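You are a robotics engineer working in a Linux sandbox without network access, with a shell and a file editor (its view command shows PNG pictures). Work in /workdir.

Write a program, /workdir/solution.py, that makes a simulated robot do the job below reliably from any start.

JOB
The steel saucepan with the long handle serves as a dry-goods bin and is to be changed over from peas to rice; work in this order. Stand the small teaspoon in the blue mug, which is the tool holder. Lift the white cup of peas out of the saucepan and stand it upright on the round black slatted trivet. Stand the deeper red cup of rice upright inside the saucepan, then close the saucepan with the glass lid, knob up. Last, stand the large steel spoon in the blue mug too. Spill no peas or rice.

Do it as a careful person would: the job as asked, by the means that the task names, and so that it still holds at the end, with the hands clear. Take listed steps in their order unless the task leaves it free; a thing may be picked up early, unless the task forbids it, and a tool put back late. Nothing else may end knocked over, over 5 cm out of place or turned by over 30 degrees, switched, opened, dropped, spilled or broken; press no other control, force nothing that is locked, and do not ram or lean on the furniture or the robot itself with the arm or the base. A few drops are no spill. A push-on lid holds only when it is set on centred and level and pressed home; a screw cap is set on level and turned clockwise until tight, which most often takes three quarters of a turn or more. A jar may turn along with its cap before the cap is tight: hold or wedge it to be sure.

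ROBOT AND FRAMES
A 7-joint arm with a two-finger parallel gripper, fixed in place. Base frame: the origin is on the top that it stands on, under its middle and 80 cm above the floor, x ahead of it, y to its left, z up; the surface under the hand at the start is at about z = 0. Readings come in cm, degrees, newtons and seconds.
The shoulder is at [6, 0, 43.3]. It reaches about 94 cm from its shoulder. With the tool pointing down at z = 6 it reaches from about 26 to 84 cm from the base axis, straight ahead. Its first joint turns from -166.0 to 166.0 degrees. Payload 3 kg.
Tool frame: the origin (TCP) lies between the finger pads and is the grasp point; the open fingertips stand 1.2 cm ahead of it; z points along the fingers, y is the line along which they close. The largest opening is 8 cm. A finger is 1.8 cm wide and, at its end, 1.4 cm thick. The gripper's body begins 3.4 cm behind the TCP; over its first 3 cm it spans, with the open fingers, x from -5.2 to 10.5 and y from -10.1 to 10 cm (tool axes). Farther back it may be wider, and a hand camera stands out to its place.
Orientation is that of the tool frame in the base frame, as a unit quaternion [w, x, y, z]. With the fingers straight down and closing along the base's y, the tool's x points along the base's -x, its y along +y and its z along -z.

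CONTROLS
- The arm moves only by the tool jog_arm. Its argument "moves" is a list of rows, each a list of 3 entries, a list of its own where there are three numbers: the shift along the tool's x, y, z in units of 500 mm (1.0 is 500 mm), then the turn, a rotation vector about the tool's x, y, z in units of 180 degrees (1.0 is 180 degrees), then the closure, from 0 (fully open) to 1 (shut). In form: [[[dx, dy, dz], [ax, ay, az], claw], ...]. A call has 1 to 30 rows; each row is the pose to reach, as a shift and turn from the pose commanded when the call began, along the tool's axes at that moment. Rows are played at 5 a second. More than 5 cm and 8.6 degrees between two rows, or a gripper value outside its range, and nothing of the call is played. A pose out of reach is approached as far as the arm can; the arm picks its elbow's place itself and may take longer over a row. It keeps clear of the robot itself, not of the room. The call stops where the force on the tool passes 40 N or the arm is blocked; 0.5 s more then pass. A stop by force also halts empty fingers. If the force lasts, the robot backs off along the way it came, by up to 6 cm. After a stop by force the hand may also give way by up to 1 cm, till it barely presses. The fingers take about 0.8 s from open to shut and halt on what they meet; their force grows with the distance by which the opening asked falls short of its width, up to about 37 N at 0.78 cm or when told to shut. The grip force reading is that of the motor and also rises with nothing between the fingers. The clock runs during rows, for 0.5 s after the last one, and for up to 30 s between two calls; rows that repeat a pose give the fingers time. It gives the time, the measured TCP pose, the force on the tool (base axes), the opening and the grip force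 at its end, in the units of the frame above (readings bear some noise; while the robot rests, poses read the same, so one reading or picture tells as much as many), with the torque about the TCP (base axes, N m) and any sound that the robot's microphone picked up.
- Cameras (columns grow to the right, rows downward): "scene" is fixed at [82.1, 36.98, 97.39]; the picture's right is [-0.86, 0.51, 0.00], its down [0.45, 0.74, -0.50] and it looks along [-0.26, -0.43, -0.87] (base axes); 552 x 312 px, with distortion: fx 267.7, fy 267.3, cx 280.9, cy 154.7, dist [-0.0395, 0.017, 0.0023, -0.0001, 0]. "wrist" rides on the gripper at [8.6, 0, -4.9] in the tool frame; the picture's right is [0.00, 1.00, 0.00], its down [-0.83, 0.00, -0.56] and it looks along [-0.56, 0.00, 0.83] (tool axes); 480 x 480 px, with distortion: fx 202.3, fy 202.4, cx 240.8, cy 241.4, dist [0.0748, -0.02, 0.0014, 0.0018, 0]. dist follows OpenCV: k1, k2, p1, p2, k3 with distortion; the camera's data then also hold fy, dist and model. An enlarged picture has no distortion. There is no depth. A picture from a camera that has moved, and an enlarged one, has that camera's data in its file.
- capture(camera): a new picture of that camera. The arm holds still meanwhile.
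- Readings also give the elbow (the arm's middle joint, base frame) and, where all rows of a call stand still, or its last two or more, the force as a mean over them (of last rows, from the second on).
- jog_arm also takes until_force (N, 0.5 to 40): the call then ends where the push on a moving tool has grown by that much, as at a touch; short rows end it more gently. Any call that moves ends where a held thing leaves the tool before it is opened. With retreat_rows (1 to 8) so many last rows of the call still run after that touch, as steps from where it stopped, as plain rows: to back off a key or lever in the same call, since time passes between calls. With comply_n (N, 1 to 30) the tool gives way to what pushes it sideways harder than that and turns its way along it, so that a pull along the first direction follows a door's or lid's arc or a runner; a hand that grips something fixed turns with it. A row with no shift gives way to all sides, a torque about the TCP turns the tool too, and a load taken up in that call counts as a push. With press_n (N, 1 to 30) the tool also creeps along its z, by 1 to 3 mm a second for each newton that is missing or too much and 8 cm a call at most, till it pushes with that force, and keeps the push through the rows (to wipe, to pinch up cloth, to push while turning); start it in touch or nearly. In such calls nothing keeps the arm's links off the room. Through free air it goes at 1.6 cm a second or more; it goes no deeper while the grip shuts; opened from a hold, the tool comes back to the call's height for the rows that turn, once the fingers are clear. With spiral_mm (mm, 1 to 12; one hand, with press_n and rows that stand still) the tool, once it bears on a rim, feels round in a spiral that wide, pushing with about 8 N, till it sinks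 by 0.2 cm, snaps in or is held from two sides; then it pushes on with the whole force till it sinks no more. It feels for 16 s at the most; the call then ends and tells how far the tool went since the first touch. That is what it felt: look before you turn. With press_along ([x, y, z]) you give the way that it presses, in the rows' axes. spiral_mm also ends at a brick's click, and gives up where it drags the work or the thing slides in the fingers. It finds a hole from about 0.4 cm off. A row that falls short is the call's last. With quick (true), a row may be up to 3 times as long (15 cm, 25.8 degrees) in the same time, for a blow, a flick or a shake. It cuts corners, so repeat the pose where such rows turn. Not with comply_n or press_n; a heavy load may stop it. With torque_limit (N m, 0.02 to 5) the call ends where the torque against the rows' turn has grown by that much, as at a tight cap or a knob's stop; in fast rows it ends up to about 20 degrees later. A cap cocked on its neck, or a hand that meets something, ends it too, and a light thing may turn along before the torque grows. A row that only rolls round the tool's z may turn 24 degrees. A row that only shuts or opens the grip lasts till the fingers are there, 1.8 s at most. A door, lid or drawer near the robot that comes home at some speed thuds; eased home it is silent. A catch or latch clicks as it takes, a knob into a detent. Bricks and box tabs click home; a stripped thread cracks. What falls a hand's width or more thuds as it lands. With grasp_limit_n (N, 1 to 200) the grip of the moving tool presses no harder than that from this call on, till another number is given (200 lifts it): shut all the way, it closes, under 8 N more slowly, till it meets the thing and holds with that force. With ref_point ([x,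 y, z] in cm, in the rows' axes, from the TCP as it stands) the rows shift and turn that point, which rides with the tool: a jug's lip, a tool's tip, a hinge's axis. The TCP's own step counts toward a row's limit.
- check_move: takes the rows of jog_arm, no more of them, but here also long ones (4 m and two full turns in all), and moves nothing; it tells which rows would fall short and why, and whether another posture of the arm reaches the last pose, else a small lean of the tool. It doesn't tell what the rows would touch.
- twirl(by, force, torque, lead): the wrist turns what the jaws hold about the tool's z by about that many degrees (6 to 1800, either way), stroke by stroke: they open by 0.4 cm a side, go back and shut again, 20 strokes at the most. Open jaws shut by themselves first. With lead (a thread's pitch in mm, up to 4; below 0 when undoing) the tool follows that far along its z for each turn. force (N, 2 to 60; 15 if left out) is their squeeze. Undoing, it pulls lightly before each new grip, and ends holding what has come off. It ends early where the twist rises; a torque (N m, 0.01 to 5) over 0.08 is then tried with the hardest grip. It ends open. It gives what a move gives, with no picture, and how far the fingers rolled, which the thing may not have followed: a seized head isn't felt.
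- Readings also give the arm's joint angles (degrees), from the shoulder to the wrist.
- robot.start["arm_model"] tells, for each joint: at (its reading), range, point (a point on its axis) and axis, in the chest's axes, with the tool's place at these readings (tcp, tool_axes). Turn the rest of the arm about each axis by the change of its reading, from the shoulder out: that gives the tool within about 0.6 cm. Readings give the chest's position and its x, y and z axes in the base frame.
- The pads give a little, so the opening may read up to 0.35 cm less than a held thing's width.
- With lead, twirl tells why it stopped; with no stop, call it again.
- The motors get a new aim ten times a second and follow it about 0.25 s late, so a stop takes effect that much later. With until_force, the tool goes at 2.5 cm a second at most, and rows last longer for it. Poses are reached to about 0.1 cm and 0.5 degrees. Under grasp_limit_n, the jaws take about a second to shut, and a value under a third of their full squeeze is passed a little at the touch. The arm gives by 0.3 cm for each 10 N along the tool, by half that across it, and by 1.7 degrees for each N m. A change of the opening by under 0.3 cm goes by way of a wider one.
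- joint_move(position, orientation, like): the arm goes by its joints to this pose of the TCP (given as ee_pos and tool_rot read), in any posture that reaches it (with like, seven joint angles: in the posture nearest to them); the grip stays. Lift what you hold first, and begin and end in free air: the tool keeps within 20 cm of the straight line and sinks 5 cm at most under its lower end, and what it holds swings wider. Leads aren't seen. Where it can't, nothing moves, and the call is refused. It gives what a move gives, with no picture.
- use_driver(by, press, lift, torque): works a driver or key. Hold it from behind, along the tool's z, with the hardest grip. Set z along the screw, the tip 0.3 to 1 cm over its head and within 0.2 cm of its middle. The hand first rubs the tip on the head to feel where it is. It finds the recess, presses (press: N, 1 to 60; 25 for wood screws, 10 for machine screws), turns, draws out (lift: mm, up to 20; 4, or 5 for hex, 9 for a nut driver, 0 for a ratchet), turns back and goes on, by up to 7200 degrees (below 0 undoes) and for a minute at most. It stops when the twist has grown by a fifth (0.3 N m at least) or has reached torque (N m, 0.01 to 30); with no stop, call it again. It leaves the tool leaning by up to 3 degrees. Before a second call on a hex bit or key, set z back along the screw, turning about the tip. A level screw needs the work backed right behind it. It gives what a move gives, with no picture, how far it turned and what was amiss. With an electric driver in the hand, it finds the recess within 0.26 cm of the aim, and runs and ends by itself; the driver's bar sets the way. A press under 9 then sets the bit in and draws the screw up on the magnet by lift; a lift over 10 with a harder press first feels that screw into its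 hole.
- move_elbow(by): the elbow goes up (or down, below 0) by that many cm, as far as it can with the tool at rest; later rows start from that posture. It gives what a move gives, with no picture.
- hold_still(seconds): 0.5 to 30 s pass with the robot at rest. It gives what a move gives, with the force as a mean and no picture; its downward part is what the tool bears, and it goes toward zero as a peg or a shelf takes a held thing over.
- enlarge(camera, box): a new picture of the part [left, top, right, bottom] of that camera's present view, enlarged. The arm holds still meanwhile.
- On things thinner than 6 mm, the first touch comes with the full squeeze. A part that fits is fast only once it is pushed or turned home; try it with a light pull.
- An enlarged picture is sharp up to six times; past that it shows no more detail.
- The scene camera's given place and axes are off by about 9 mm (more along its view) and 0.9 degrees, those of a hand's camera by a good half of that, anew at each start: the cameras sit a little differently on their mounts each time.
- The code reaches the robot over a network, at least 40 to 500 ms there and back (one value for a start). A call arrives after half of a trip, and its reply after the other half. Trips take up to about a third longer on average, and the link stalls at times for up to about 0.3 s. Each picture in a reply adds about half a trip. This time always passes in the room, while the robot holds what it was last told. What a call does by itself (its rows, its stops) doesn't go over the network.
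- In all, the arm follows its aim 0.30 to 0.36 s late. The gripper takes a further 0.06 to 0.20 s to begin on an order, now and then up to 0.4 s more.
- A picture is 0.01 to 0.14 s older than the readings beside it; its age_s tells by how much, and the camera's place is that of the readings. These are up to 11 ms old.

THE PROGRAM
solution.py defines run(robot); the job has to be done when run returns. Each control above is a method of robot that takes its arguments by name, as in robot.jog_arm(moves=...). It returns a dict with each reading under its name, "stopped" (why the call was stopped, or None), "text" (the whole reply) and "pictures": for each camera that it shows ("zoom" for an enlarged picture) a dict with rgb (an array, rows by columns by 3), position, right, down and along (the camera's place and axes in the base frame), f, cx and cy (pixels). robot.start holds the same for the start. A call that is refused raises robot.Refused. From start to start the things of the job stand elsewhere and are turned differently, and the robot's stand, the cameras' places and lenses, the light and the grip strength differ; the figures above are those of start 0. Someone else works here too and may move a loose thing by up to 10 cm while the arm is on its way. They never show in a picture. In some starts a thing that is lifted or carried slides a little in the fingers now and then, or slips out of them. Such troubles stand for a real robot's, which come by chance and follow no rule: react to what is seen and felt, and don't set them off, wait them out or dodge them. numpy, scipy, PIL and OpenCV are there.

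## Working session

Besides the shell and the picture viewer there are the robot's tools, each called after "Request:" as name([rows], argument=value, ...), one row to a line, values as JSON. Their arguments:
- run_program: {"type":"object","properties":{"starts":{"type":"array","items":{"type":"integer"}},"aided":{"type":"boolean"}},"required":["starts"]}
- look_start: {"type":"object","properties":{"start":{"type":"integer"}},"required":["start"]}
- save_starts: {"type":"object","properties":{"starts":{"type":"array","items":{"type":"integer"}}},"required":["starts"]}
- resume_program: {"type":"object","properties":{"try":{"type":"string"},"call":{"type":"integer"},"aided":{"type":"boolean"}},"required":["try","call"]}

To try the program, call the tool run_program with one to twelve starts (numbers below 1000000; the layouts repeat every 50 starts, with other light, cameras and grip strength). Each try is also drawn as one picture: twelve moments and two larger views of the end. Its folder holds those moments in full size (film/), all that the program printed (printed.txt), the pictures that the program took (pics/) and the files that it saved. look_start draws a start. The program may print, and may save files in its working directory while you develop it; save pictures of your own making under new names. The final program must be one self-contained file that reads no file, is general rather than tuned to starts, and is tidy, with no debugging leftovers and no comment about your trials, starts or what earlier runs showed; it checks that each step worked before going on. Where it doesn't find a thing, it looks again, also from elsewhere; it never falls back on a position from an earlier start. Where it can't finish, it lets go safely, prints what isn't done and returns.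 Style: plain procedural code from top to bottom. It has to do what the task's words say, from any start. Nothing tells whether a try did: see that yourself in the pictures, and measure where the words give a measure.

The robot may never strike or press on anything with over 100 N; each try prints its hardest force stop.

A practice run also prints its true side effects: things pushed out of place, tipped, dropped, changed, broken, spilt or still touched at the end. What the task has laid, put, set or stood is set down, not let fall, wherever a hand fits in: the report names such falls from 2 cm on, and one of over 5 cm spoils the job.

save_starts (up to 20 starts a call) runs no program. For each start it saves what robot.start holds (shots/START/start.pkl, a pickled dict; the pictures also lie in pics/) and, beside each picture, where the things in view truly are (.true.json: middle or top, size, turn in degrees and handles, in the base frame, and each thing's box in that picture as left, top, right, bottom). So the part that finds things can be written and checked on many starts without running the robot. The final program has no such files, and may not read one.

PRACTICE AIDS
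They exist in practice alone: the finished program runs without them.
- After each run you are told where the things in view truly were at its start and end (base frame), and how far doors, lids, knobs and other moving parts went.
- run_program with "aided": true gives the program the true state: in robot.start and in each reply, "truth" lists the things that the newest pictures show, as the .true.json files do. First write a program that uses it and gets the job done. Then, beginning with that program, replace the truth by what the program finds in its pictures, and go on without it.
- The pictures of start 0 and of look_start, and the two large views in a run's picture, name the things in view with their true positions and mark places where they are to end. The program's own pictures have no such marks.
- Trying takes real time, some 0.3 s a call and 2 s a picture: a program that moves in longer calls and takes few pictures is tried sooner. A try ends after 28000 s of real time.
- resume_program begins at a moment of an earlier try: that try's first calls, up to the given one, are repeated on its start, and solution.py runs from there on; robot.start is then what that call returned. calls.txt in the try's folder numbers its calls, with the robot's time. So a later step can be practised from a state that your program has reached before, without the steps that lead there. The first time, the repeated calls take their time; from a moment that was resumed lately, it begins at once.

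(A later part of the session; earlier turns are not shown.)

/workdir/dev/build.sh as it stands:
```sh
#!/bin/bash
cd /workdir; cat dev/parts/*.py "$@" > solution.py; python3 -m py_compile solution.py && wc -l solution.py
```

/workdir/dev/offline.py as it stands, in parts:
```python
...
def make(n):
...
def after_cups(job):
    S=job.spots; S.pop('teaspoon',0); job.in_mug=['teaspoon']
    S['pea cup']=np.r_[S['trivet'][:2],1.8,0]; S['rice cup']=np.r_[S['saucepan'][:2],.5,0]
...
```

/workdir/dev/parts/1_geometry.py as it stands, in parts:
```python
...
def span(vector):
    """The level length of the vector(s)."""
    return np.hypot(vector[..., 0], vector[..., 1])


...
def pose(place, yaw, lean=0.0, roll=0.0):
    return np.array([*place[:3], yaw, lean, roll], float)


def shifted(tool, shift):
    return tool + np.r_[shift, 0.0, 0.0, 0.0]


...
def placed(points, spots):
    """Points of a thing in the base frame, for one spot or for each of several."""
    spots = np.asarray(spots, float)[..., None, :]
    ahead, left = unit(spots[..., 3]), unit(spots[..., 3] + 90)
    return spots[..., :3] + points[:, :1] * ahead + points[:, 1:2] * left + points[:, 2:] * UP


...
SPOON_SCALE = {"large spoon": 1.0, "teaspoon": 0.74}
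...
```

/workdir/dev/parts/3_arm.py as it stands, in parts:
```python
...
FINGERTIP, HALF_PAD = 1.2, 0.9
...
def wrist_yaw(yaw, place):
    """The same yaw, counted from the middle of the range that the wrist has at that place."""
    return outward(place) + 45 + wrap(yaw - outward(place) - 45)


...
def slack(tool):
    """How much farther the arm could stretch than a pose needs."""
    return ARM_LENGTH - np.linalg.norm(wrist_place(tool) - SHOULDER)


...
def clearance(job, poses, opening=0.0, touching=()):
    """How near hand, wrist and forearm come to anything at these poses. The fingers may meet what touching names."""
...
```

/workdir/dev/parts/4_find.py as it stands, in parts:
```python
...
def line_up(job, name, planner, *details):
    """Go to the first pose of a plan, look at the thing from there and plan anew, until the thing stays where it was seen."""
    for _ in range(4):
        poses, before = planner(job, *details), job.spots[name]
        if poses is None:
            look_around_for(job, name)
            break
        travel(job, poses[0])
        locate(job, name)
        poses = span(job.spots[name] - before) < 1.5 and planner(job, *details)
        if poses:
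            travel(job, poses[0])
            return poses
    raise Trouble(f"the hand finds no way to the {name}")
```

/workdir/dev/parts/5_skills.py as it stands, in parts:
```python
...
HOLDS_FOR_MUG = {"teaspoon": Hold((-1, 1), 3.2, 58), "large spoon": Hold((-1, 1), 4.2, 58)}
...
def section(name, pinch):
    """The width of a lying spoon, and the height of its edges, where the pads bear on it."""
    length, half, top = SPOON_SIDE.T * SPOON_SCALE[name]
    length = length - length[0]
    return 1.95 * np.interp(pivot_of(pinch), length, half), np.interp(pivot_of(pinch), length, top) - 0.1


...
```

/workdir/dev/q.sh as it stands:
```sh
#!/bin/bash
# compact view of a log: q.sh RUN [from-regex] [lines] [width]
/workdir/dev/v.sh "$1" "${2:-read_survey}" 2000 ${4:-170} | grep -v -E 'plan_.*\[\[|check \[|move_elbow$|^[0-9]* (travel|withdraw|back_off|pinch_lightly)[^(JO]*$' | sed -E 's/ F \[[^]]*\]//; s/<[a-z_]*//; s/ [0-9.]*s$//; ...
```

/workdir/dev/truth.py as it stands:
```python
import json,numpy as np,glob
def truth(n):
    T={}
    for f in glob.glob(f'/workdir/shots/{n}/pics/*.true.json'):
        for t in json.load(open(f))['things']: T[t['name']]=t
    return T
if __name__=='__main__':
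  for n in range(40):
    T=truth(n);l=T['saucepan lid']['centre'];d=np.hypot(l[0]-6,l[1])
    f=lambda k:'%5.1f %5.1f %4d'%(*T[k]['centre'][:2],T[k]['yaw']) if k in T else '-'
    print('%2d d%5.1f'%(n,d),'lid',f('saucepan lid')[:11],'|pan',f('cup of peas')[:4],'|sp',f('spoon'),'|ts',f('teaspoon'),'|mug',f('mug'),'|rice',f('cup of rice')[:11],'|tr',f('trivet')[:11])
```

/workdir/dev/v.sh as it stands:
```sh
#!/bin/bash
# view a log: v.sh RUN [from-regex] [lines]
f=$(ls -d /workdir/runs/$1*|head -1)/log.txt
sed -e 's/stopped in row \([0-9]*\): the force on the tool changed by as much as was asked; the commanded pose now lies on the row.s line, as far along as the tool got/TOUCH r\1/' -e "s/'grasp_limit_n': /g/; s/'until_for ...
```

```bash
cd /workdir; for r in 055_start5 055_start7; do echo == $r; cat runs/$r/printed.txt | sort | uniq -c; done; dev/v.sh 055_start5 "read_survey" 3000 220 | grep -n -E "large spoon|plan_pinch|plan_spoon_drag|check \[" | head -50
```

```text
== 055_start5
      1 Not done: lid onto the saucepan, large spoon into the mug.
     14 Trouble: the hand finds no way to the large spoon.
== 055_start7
      4 Trouble: the hand finds no way to the large spoon.
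2: * plan_pinch None 0.0s
3: * plan_pinch None 0.0s
4: * plan_spoon_drag [[84.8,9.5,2.5,186.9,-20.0,0.0],[81.2,3.3,2.5,186.9,-20.0,0.0]] 10.7s
8: * plan_spoon_drag [[84.6,9.4,2.5,186.8,-20.0,0.0],[81.0,3.2,2.5,186.8,-20.0,0.0]] 2.7s
19: * plan_pinch [[80.3,-5.3,1.2,-92.4,0.0,0.0]] 1.0s
20: * plan_pinch [[80.3,-5.3,1.2,-92.4,0.0,0.0]] 0.8s
26: * plan_pinch [[80.5,-5.2,1.2,88.6,0.0,0.0]] 1.0s
114: * plan_pinch None 0.0s
115: * plan_pinch [[75.1,0.0,1.2,180.4,0.0,0.0]] 0.3s
116: * plan_pinch [[75.1,0.0,1.2,180.4,0.0,0.0]] 0.3s
117: * plan_pinch [[75.1,0.0,1.2,180.4,0.0,0.0]] 0.3s
122: * search ('large spoon',[69.68,-0.1,0.0,180.0],0.72) 2.4s
123: * plan_pinch None 0.0s
124: * plan_pinch None 0.0s
127: * search ('large spoon',[69.73,-0.03,0.0,180.2],0.74) 3.4s
133: * plan_pinch None 0.0s
134: * plan_pinch [[75.0,-0.0,1.2,180.2,0.0,0.0]] 0.2s
135: * plan_pinch [[75.0,-0.0,1.2,180.2,0.0,0.0]] 0.8s
136: * plan_pinch [[75.0,-0.0,1.2,180.2,0.0,0.0]] 0.2s
140: * search ('large spoon',[69.7,-0.1,0.0,180.2],0.72) 2.2s
141: * plan_pinch None 0.0s
142: * plan_pinch None 0.0s
145: * search ('large spoon',[69.73,-0.0,0.0,180.38],0.74) 3.3s
149: * plan_pinch None 0.0s
150: * plan_pinch [[75.0,0.0,1.2,180.4,0.0,0.0]] 0.2s
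151: * plan_pinch [[75.0,0.0,1.2,180.4,0.0,0.0]] 0.1s
152: * plan_pinch [[75.0,0.0,1.2,180.4,0.0,0.0]] 0.1s
155: * search ('large spoon',[69.68,-0.1,0.0,180.0],0.71) 2.6s
156: * plan_pinch None 0.0s
157: * plan_pinch None 0.0s
160: * search ('large spoon',[69.75,-0.05,0.0,180.38],0.74) 3.1s
164: * plan_pinch None 0.0s
165: * plan_pinch [[75.1,-0.0,1.2,180.4,0.0,0.0]] 0.1s
166: * plan_pinch [[75.1,-0.0,1.2,180.4,0.0,0.0]] 0.2s
167: * plan_pinch [[75.1,-0.0,1.2,180.4,0.0,0.0]] 0.2s
170: * search ('large spoon',[69.68,-0.1,0.0,180.18],0.73) 2.4s
171: * plan_pinch None 0.0s
172: * plan_pinch None 0.0s
175: * search ('large spoon',[69.75,-0.03,0.0,180.38],0.74) 4.1s
179: * plan_pinch None 0.0s
180: * plan_pinch [[75.1,0.0,1.2,180.4,0.0,0.0]] 0.2s
181: * plan_pinch [[75.1,0.0,1.2,180.4,0.0,0.0]] 0.1s
182: * plan_pinch [[75.1,0.0,1.2,180.4,0.0,0.0]] 0.2s
185: * search ('large spoon',[69.7,-0.13,0.0,180.0],0.72) 1.8s
186: * plan_pinch None 0.0s
187: * plan_pinch None 0.0s
190: * search ('large spoon',[69.75,-0.0,0.0,180.57],0.73) 3.2s
194: * plan_pinch None 0.0s
195: * plan_pinch [[75.1,0.0,1.2,180.6,0.0,0.0]] 0.2s
196: * plan_pinch [[75.1,0.0,1.2,180.6,0.0,0.0]] 0.2s
```

```bash
cd /workdir; cat > /tmp/a.py <<'E'
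import sys; sys.path.insert(0,'/workdir/dev')
from offline import *
for n in (5,7):
    job=make(n); after_cups(job)
    print(n,{k:np.round(v,1).tolist() for k,v in job.spots.items()})
    name='large spoon'; hold=HOLDS_FOR_MUG[name]
    for dy in (-0.2,-0.1,0,0.1,0.3):
        spot=job.spots[name]+[0,dy,0,0]
        place = placed(np.array([[hold.pinch - 9.5 * SPOON_SCALE[name], 0, FINGERTIP]]), spot)[0]
        for side in (-1,1):
            tool = pose(place, wrist_yaw(spot[3] + 90 + 90 * side, place))
            print(dy,side,np.round(tool,1),round(slack(tool),2),round(clearance(job,[tool],section(name, hold.pinch)[0] + 1.2,[name]),2))
E
python3 /tmp/a.py; dev/v.sh 055_start7 "read_survey" 3000 200 | sed -n '95,190p' | grep -v capture
```

```text
5 {'pea cup': [33.8, -7.7, 1.8, 0.0], 'saucepan': [67.0, -19.0, 0.0, 0.0], 'rice cup': [67.0, -19.0, 0.5, 0.0], 'lid': [115.3, 2.8, 0.0, 0.0], 'trivet': [33.8, -7.7, 0.0, 0.0], 'mug': [85.0, -20.9, 0.0, -90.0], 'large spoon': [69.7, -0.1, 0.0, 180.0]}
-0.2 -1 [ 75.   -0.3   1.2 180.    0.    0. ] 8.01 0.3
-0.2 1 [75.  -0.3  1.2 -0.   0.   0. ] 8.01 0.3
-0.1 -1 [ 75.   -0.2   1.2 180.    0.    0. ] 8.01 0.35
-0.1 1 [75.  -0.2  1.2 -0.   0.   0. ] 8.01 0.35
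0 -1 [ 7.5e+01 -1.0e-01  1.2e+00  1.8e+02  0.0e+00  0.0e+00] 8.01 0.41
0 1 [75.  -0.1  1.2 -0.   0.   0. ] 8.01 0.41
0.1 -1 [ 75.   -0.    1.2 180.    0.    0. ] 8.01 0.47
0.1 1 [75.  -0.   1.2  0.   0.   0. ] 8.01 0.47
0.3 -1 [ 75.    0.2   1.2 180.    0.    0. ] 8.01 0.6
0.3 1 [75.   0.2  1.2  0.   0.   0. ] 8.01 0.6
7 {'pea cup': [27.1, 7.4, 1.8, 0.0], 'saucepan': [62.0, -19.0, 0.0, 0.0], 'rice cup': [62.0, -19.0, 0.5, 0.0], 'lid': [102.5, 0.3, 0.0, 0.0], 'trivet': [27.1, 7.4, 0.0, 0.0], 'mug': [77.9, -19.1, 0.0, -103.0], 'large spoon': [64.7, -0.1, 0.0, 180.0]}
-0.2 -1 [ 70.   -0.3   1.2 180.    0.    0. ] 12.7 0.3
-0.2 1 [70.  -0.3  1.2 -0.   0.   0. ] 12.7 0.3
-0.1 -1 [ 70.   -0.2   1.2 180.    0.    0. ] 12.7 0.35
-0.1 1 [70.  -0.2  1.2 -0.   0.   0. ] 12.7 0.35
0 -1 [ 7.0e+01 -1.0e-01  1.2e+00  1.8e+02  0.0e+00  0.0e+00] 12.7 0.41
0 1 [70.  -0.1  1.2 -0.   0.   0. ] 12.7 0.41
0.1 -1 [ 70.   -0.    1.2 180.    0.    0. ] 12.7 0.47
0.1 1 [70.  -0.   1.2  0.   0.   0. ] 12.7 0.47
0.3 -1 [ 70.    0.2   1.2 180.    0.    0. ] 12.7 0.6
0.3 1 [70.   0.2  1.2  0.   0.   0. ] 12.7 0.6
 * plan_pinch [[69.9,0.0,1.2,180.6,0.0,0.0]] 0.4s
 * plan_pinch [[69.9,0.0,1.2,180.6,0.0,0.0]] 0.2s
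 * plan_pinch [[69.9,0.0,1.2,180.6,0.0,0.0]] 0.3s
110 travel<line_up [63.39,-9.66,20.05] F [0.7,0.0,1.7] w 7.95 
111 travel<line_up [68.66,-1.99,20.08] F [0.5,0.1,-0.3] w 7.95 
112 travel<line_up [69.89,0.1,11.12] F [0.1,-0.1,0.9] w 7.95 
113 move_elbow
 * search ('large spoon',[64.69,-0.04,0.0,180.0],0.73) 2.3s
 * plan_pinch None 0.0s
 * plan_pinch None 0.0s
116 travel<look_around_for [52.13,-0.1,29.63] F [-0.4,-1.1,0.8] w 7.95 
117 move_elbow
 * search ('large spoon',[64.69,-0.04,0.0,180.38],0.74) 3.0s
119 back_off [52.09,-0.09,35.67] F [-0.7,-0.3,0.2] w 7.95 
120 back_off {g200} [52.09,-0.09,35.65] F [-0.3,0.0,-0.9] w 7.95 
 * plan_lid_drag None 0.0s
 * plan_pinch None 0.0s
 * plan_pinch [[70.0,-0.0,1.2,180.4,0.0,0.0]] 0.2s
 * plan_pinch [[70.0,-0.0,1.2,180.4,0.0,0.0]] 0.2s
 * plan_pinch [[70.0,-0.0,1.2,180.4,0.0,0.0]] 0.3s
124 travel<line_up [70.03,-0.09,11.16] F [0.0,0.0,0.1] w 7.95 
125 move_elbow
 * search ('large spoon',[64.72,-0.07,0.0,180.18],0.73) 2.2s
 * plan_pinch None 0.0s
 * plan_pinch None 0.0s
128 travel<look_around_for [52.3,-0.03,29.44] F [1.1,0.3,-0.1] w 7.95 
129 move_elbow
 * search ('large spoon',[64.72,-0.04,0.0,180.39],0.73) 3.2s
131 back_off [52.29,-0.17,35.57] F [0.1,-0.1,0.1] w 7.95 
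132 back_off {g200} [52.29,-0.15,35.55] F [-0.2,0.0,0.0] w 7.95 
 * plan_lid_drag None 0.1s
 * plan_pinch None 0.0s
 * plan_pinch [[70.0,-0.0,1.2,180.4,0.0,0.0]] 0.4s
 * plan_pinch [[70.0,-0.0,1.2,180.4,0.0,0.0]] 0.2s
 * plan_pinch [[70.0,-0.0,1.2,180.4,0.0,0.0]] 0.2s
136 travel<line_up [69.86,-0.03,11.24] F [-0.7,-0.2,0.3] w 7.95 
137 move_elbow
 * search ('large spoon',[64.67,-0.06,0.0,180.18],0.72) 2.0s
 * plan_pinch None 0.0s
 * plan_pinch None 0.0s
140 travel<look_around_for [52.27,0.03,29.67] F [-0.6,-0.3,-0.6] w 7.95 
141 move_elbow
 * search ('large spoon',[64.64,-0.01,0.0,180.56],0.74) 3.6s
143 back_off [52.3,0.05,35.69] F [0.8,0.2,-0.3] w 7.95 
144 back_off {g200} [52.3,0.05,35.67] F [0.1,0.0,-0.5] w 7.95 
 * plan_lid_drag None 0.0s
 * plan_pinch None 0.0s
 * plan_pinch [[69.9,0.0,1.2,180.6,0.0,0.0]] 0.2s
 * plan_pinch [[69.9,0.0,1.2,180.6,0.0,0.0]] 0.2s
 * plan_pinch [[69.9,0.0,1.2,180.6,0.0,0.0]] 0.2s
148 travel<line_up [70.14,-0.01,11.26] F [0.8,0.7,0.5] w 7.95 
149 move_elbow
 * search ('large spoon',[64.67,-0.04,0.0,180.18],0.72) 2.2s
 * plan_pinch None 0.0s
 * plan_pinch None 0.0s
152 travel<look_around_for [51.9,0.07,29.33] F [-0.7,0.2,0.0] w 7.95 
153 move_elbow
 * search ('large spoon',[64.64,-0.01,0.0,180.2],0.73) 3.3s
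155 back_off [51.95,0.04,35.45] F [0.1,-0.3,-0.1] w 7.95 
156 back_off {g200} [51.96,0.04,35.44] F [0.4,1.3,-0.4] w 7.95 
 * plan_lid_drag None 0.0s
 * plan_pinch None 0.0s
 * plan_pinch None 0.0s
 * plan_spoon_drag [[58.4,-0.0,2.6,150.0,0.0,0.0],[58.4,2.0,2.6,150.0,0.0,0.0]] 1.9s
158 travel<line_up [58.47,-0.03,12.74] F [0.0,0.3,0.3] w 7.95 
159 move_elbow
 * search ('large spoon',[64.62,-0.06,0.0,180.2],0.62) 1.7s
 * plan_spoon_drag [[58.4,-0.1,2.6,149.9,0.0,0.0],[58.4,1.9,2.6,149.9,0.0,0.0]] 1.9s
162 travel<line_up [58.47,-0.04,12.53] F [0.5,0.0,0.0] w 7.95 
163 drag<take_spoon {g200} [58.47,-0.1,12.63] F [-0.5,-0.2,-0.5] w 0.3 
164 lower<drag {u5} [58.33,-0.12,4.07] F [-0.1,0.1,-0.2] w 0.3 
 * search ('large spoon',[64.09,0.04,0.0,180.12],0.47) 2.0s
166 touch<drag {u2} [58.4,-0.12,2.42] F [-0.3,-0.4,1.0] w 0.26 TOUCH r14 
167 drag<take_spoon {p4} [58.43,-0.15,2.21] F [-0.6,-0.8,2.7] w 0.09 spoon([64.8,-0.2,0.9],178.0,2)
168 drag<take_spoon {p4} [58.42,1.88,2.22] F [-0.7,-1.1,2.2] w 0.1 spoon([64.8,1.8,0.9],178.0,2)
169 withdraw<drag [58.35,2.0,5.16] F [-0.2,-0.8,-1.0] w 0.2 spoon([64.7,1.9,0.9],178.0,0)
170 withdraw<drag [58.45,1.93,13.11] F [0.1,0.2,0.3] w 7.96 
 * search ('large spoon',[64.72,1.94,0.0,177.88],0.54) 4.4s
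 * plan_pinch [[58.5,2.2,1.2,177.9,0.0,0.0]] 1.1s
 * plan_pinch [[58.5,2.2,1.2,177.9,0.0,0.0]] 0.2s
174 travel<line_up [58.5,2.18,11.13] F [-0.1,0.5,0.0] w 7.96 
175 move_elbow
 * search ('large spoon',[64.6,1.94,0.0,177.88],0.75) 2.1s
 * plan_pinch [[58.4,2.2,1.2,177.9,0.0,0.0]] 1.1s
178 travel<line_up [58.37,2.19,11.24] F [0.2,0.4,-1.4] w 7.96 
179 take_spoon<walk_lid {g200} [58.48,2.2,11.24] F [0.6,0.4,0.4] w 0.25 
180 lower<take_spoon {u5} [58.38,2.12,3.46] F [-0.2,-0.5,-0.1] w 0.25 
 * search ('large spoon',[64.6,1.94,0.0,177.88],0.51) 1.8s
182 touch<pinch_lightly {u3} [58.36,2.18,2.35] F [0.6,-0.5,0.0] w 0.2 TOUCH r11 
183 pinch_lightly<take_spoon [58.38,2.14,2.95] F [-0.2,0.0,0.4] w 0.19 
184 pinch_lightly<take_spoon [58.36,2.09,2.93] F [-0.5,0.3,0.3] w 5.14 
185 touch<pinch_lightly {u2} [58.38,2.2,1.23] F [-0.7,-0.8,0.6] w 5.14 TOUCH r14 
186 pinch_lightly<take_spoon [58.37,2.2,1.23] F [0.0,0.6,0.1] w 3.99 f1.1 
187 pinch_lightly<take_spoon [58.38,2.2,1.23] F [0.0,0.4,0.2] w 4.46 
188 pinch_lightly<take_spoon [58.38,2.2,1.23] F [0.0,0.1,-0.2] w 3.97 
189 pinch_lightly<take_spoon [58.38,2.2,1.23] F [1.0,-0.3,0.0] w 4.44 
```

```bash
cd /workdir; python3 - <<'E'
import sys; sys.path.insert(0,'dev'); from ed import *
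sub(F,'''        poses = span(job.spots[name] - before) < 1.5 and planner(job, *details)
        if poses:
''','''        change = job.spots[name] - before
        nudged = np.all(abs(change) < (0.25, 0.25, 0.1, 1.5)) and [shifted(tool, change[:3]) for tool in poses]
        poses = span(change) < 1.5 and (planner(job, *details) or nudged)
        if poses:
''')
E
for r in 055_start3 055_start8 055_start9 055_start10 055_start7; do echo == $r; cat runs/$r/printed.txt | sort | uniq -c; dev/v.sh $r read_survey 3000 300 | grep -E -B3 -A2 'its limit|passed|blocked' | cut -c1-260; done
```

```text
== 055_start3
113 lower<drag {u5} [87.97,1.73,4.15] F [-0.2,-0.6,0.7] w 0.24 
 * search ('lid',[96.3,1.81,0.0,0.0],0.58) 0.1s
115 touch<drag {u2} [88.02,1.68,2.62] F [1.4,0.0,-0.3] w 0.24 TOUCH r13 
116 drag<fetch_lid {p10} [88.18,1.7,2.61] F [0.3,-0.5,0.9] w 0.24 stopped in row 4: the force on the tool passed its limit at 40 N (the readings are from after the stop); the commanded pose is now the measured one saucepanlid([96.5,1.9,2.9],-114.0,0)
117 drag<fetch_lid {p10} [78.82,1.44,2.25] F [-0.4,-0.1,3.5] w 0.24 saucepanlid([88.2,1.7,2.9],-113.0,0)
118 withdraw<drag [78.77,1.46,4.89] F [0.4,0.1,-0.3] w 0.24 
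== 055_start8
      1 Trouble: the lid has moved.
130 touch<pinch_lightly {u3} [46.54,0.58,1.93] F [0.2,0.4,0.6] w 0.15 TOUCH r6 spoon([51.5,-1.4,0.9],-21.0,2)
131 pinch_lightly<take_spoon [46.61,0.47,2.51] F [-0.1,-0.1,0.2] w 0.15 spoon([51.5,-1.5,0.9],-21.0,4)
132 pinch_lightly<take_spoon [46.61,0.47,2.51] F [0.1,-0.1,-0.3] w 2.36 
133 touch<pinch_lightly {u2} [46.63,0.55,1.24] F [0.6,0.1,1.0] w 2.37 stopped in row 12: the force on the tool passed its limit at 40 N (the readings are from after the stop); the commanded pose is now the measured one 
134 pinch_lightly<take_spoon [46.63,0.54,1.24] F [0.6,-0.6,0.1] w 1.19 f0.6 
135 pinch_lightly<take_spoon [46.64,0.54,1.24] F [0.1,-0.4,0.6] w 1.68 
== 055_start9
      1 Trouble: the teaspoon slipped out of the fingers.
== 055_start10
== 055_start7
      4 Trouble: the hand finds no way to the large spoon.
```

```bash
cd /workdir; ls runs/055_start3; grep -n -i -E "40 N|hardest" runs/055_start3/*.txt runs/055_start8/*.txt | cut -c1-300 | head; dev/v.sh 055_start8 read_survey 3000 200 | grep -B12 -A8 "lid has moved\|check_unm" | head -40;  dev/q.sh 055_start8 "search ('lid" 60
```

```text
calls.txt
film
film.png
log.txt
pics
printed.txt
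solution.py
runs/055_start3/log.txt:140:116 drag<fetch_lid {'press_n': 10} [88.18, 1.7, 2.61] F [0.3, -0.5, 0.9] w 0.24   stopped in row 4: the force on the tool passed its limit at 40 N (the readings are from after the stop); the commanded pose is now the measured one   saucepanlid([96.5,1.9,2.9],-114.0,0)
runs/055_start8/log.txt:161:133 touch<pinch_lightly {'until_force': 2} [46.63, 0.55, 1.24] F [0.6, 0.1, 1.0] w 2.37   stopped in row 12: the force on the tool passed its limit at 40 N (the readings are from after the stop); the commanded pose is now the measured one  
 * search ('lid',[93.44,0.79,0.0,0.0],0.75)
113 drag {g200} [85.21,0.67,12.58] w 0.11 saucepanlid([100.9,-2.2,2.9],-156.0,0)
114 lower {u5} [85.08,0.74,4.11] w 0.11 
 * search ('lid',[100.72,-2.28,0.0,0.0],0.58)
 * plan_lid_drag None
 * plan_pinch None
 * search ('large spoon',[51.57,-1.4,0.0,339.43],0.74)
127 take_spoon {g200} [46.61,0.44,11.22] w 0.15 
128 lower {u5} [46.49,0.51,2.44] w 0.15 
 * search ('large spoon',[58.92,9.13,0.0,6.7],0.14)
130 touch {u3} [46.54,0.58,1.93] w 0.15 TOUCH r6 spoon([51.5,-1.4,0.9],-21.0,2)
131 pinch_lightly [46.61,0.47,2.51] w 0.15 spoon([51.5,-1.5,0.9],-21.0,4)
133 touch {u2} [46.63,0.55,1.24] w 2.37 the force on the tool passed its limit at 40 N (the readings are from after the
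139 take_spoon [46.63,0.56,13.66] w 1.16 f3.2 spoon([49.4,-0.5,7.8],-20.0,58)
140 take_spoon [46.63,0.56,13.66] w 1.04 
141 take_spoon [46.57,0.57,15.66] w 1.04 spoon([49.4,-0.4,9.8],-20.0,58)
143 travel [59.47,5.44,15.44] w 1.04 spoon([62.7,3.6,10.0],-30.0,50)
145 touch {u4} [59.46,5.45,12.42] w 1.04 spoon([62.7,3.6,7.1],-30.0,50)
146 grip {g1} [59.45,5.45,12.41] w 1.13 f4.4 
147 lay_down {u10} [59.41,5.5,1.56] w 1.12 f3.8 spoon([63.9,2.9,1.0],-30.0,4)
148 release {g200} [59.42,5.49,1.57] w 2.34 
 * search ('large spoon',[63.96,2.88,0.0,329.5],0.72)
 * search ('large spoon',[63.98,2.86,0.0,329.5],0.75)
159 take_spoon {g200} [69.33,-0.24,11.15] w 0.29 
160 lower {u5} [69.31,-0.27,3.6] w 0.29 
 * search ('large spoon',[63.98,2.88,0.0,329.56],0.52)
162 touch {u3} [69.36,-0.31,2.31] w 0.22 TOUCH r12 spoon([63.9,2.9,0.9],-30.0,2)
163 pinch_lightly [69.29,-0.31,2.91] w 0.2 spoon([63.9,2.9,0.9],-30.0,4)
165 touch {u2} [69.34,-0.28,1.25] w 5.18 TOUCH r14 
166 pinch_lightly [69.34,-0.27,1.25] w 3.95 spoon([63.9,2.9,0.9],-30.0,2)
167 pinch_lightly [69.34,-0.27,1.25] w 4.47 spoon([63.9,2.9,0.9],-30.0,0)
169 take_spoon [69.31,-0.29,14.32] w 3.93 f2.1 spoon([66.6,1.4,8.9],-32.0,56)
170 take_spoon [69.31,-0.29,14.3] w 3.87 
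171 take_spoon [69.29,-0.3,16.32] w 3.87 spoon([66.5,1.4,10.9],-32.0,56)
173 travel [71.09,1.28,28.3] w 3.87 spoon([68.4,-2.8,24.3],57.0,36)
174 travel [73.21,3.23,28.31] w 3.87 spoon([79.2,1.9,26.7],168.0,12)
175 travel [73.34,3.19,12.0] w 3.87 spoon([79.3,1.9,10.4],168.0,11)
 * search ('lid',[100.7,-2.2,0.0,0.0],0.66)
180 walk_lid [73.25,3.34,7.06] w 3.87 spoon([79.2,2.0,5.5],168.0,11)
181 grip {g1} [73.25,3.33,7.04] w 3.91 f3.7 spoon([78.8,2.1,4.3],167.0,23)
182 walk_lid [73.25,3.33,7.04] w 3.91 f3.6 
183 grip {g200} [73.26,3.33,7.04] w 3.9 
 * measure_resting_spoon (True,[-66.68,15.64,-1.25])
 * search ('lid',[100.72,-2.23,0.0,0.0],0.62)
 * plan_stroke (-75,18,-25,array([98.5,-3.7, 0. ]))
186 walk_lid [85.77,15.59,9.09] w 3.88 spoon([90.9,13.0,6.4],153.0,22)
187 walk_lid [86.31,13.07,5.56] w 3.88 saucepanlid([100.9,-2.2,3.1],-156.0,1) spoon([91.6,10.2,3.5],153.0,32)
188 walk_lid [86.46,13.31,5.61] w 3.88 spoon([91.7,10.4,3.5],153.0,40)
189 walk_lid [81.49,10.8,5.77] w 3.88 saucepanlid([98.9,-3.5,2.9],-139.0,0) spoon([86.7,8.1,3.6],153.0,18)
190 walk_lid [79.89,13.24,5.92] w 3.88 spoon([85.2,10.5,3.7],153.0,17)
191 grip {g1} [79.89,13.22,5.87] w 3.92 f4.3 
192 walk_lid [79.92,13.79,7.06] w 3.92 f4.6 spoon([85.0,11.1,4.3],153.0,23)
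193 grip {g200} [79.92,13.79,7.05] w 3.86 
 * measure_resting_spoon (True,[-66.65,15.55,-1.12])
 * search ('lid',[98.72,-3.53,0.0,0.0],0.78)
 * plan_stroke (15,-18,-15,array([99. ,-0.9, 0. ]))
196 walk_lid [74.52,-1.82,9.05] w 3.86 spoon([80.0,-3.6,6.3],162.0,23)
197 walk_lid [77.26,-0.41,5.78] w 3.86 spoon([82.9,-2.4,3.6],162.0,33)
198 walk_lid [77.23,-0.15,5.61] w 3.86 spoon([82.9,-2.2,3.5],162.0,39)
199 walk_lid [76.65,4.2,5.76] w 3.86 saucepanlid([99.0,-1.0,2.9],-156.0,0) spoon([82.3,2.3,3.5],162.0,18)
```

```bash
cd /workdir; dev/build.sh dev/log.py
```

```text
1290 solution.py
```

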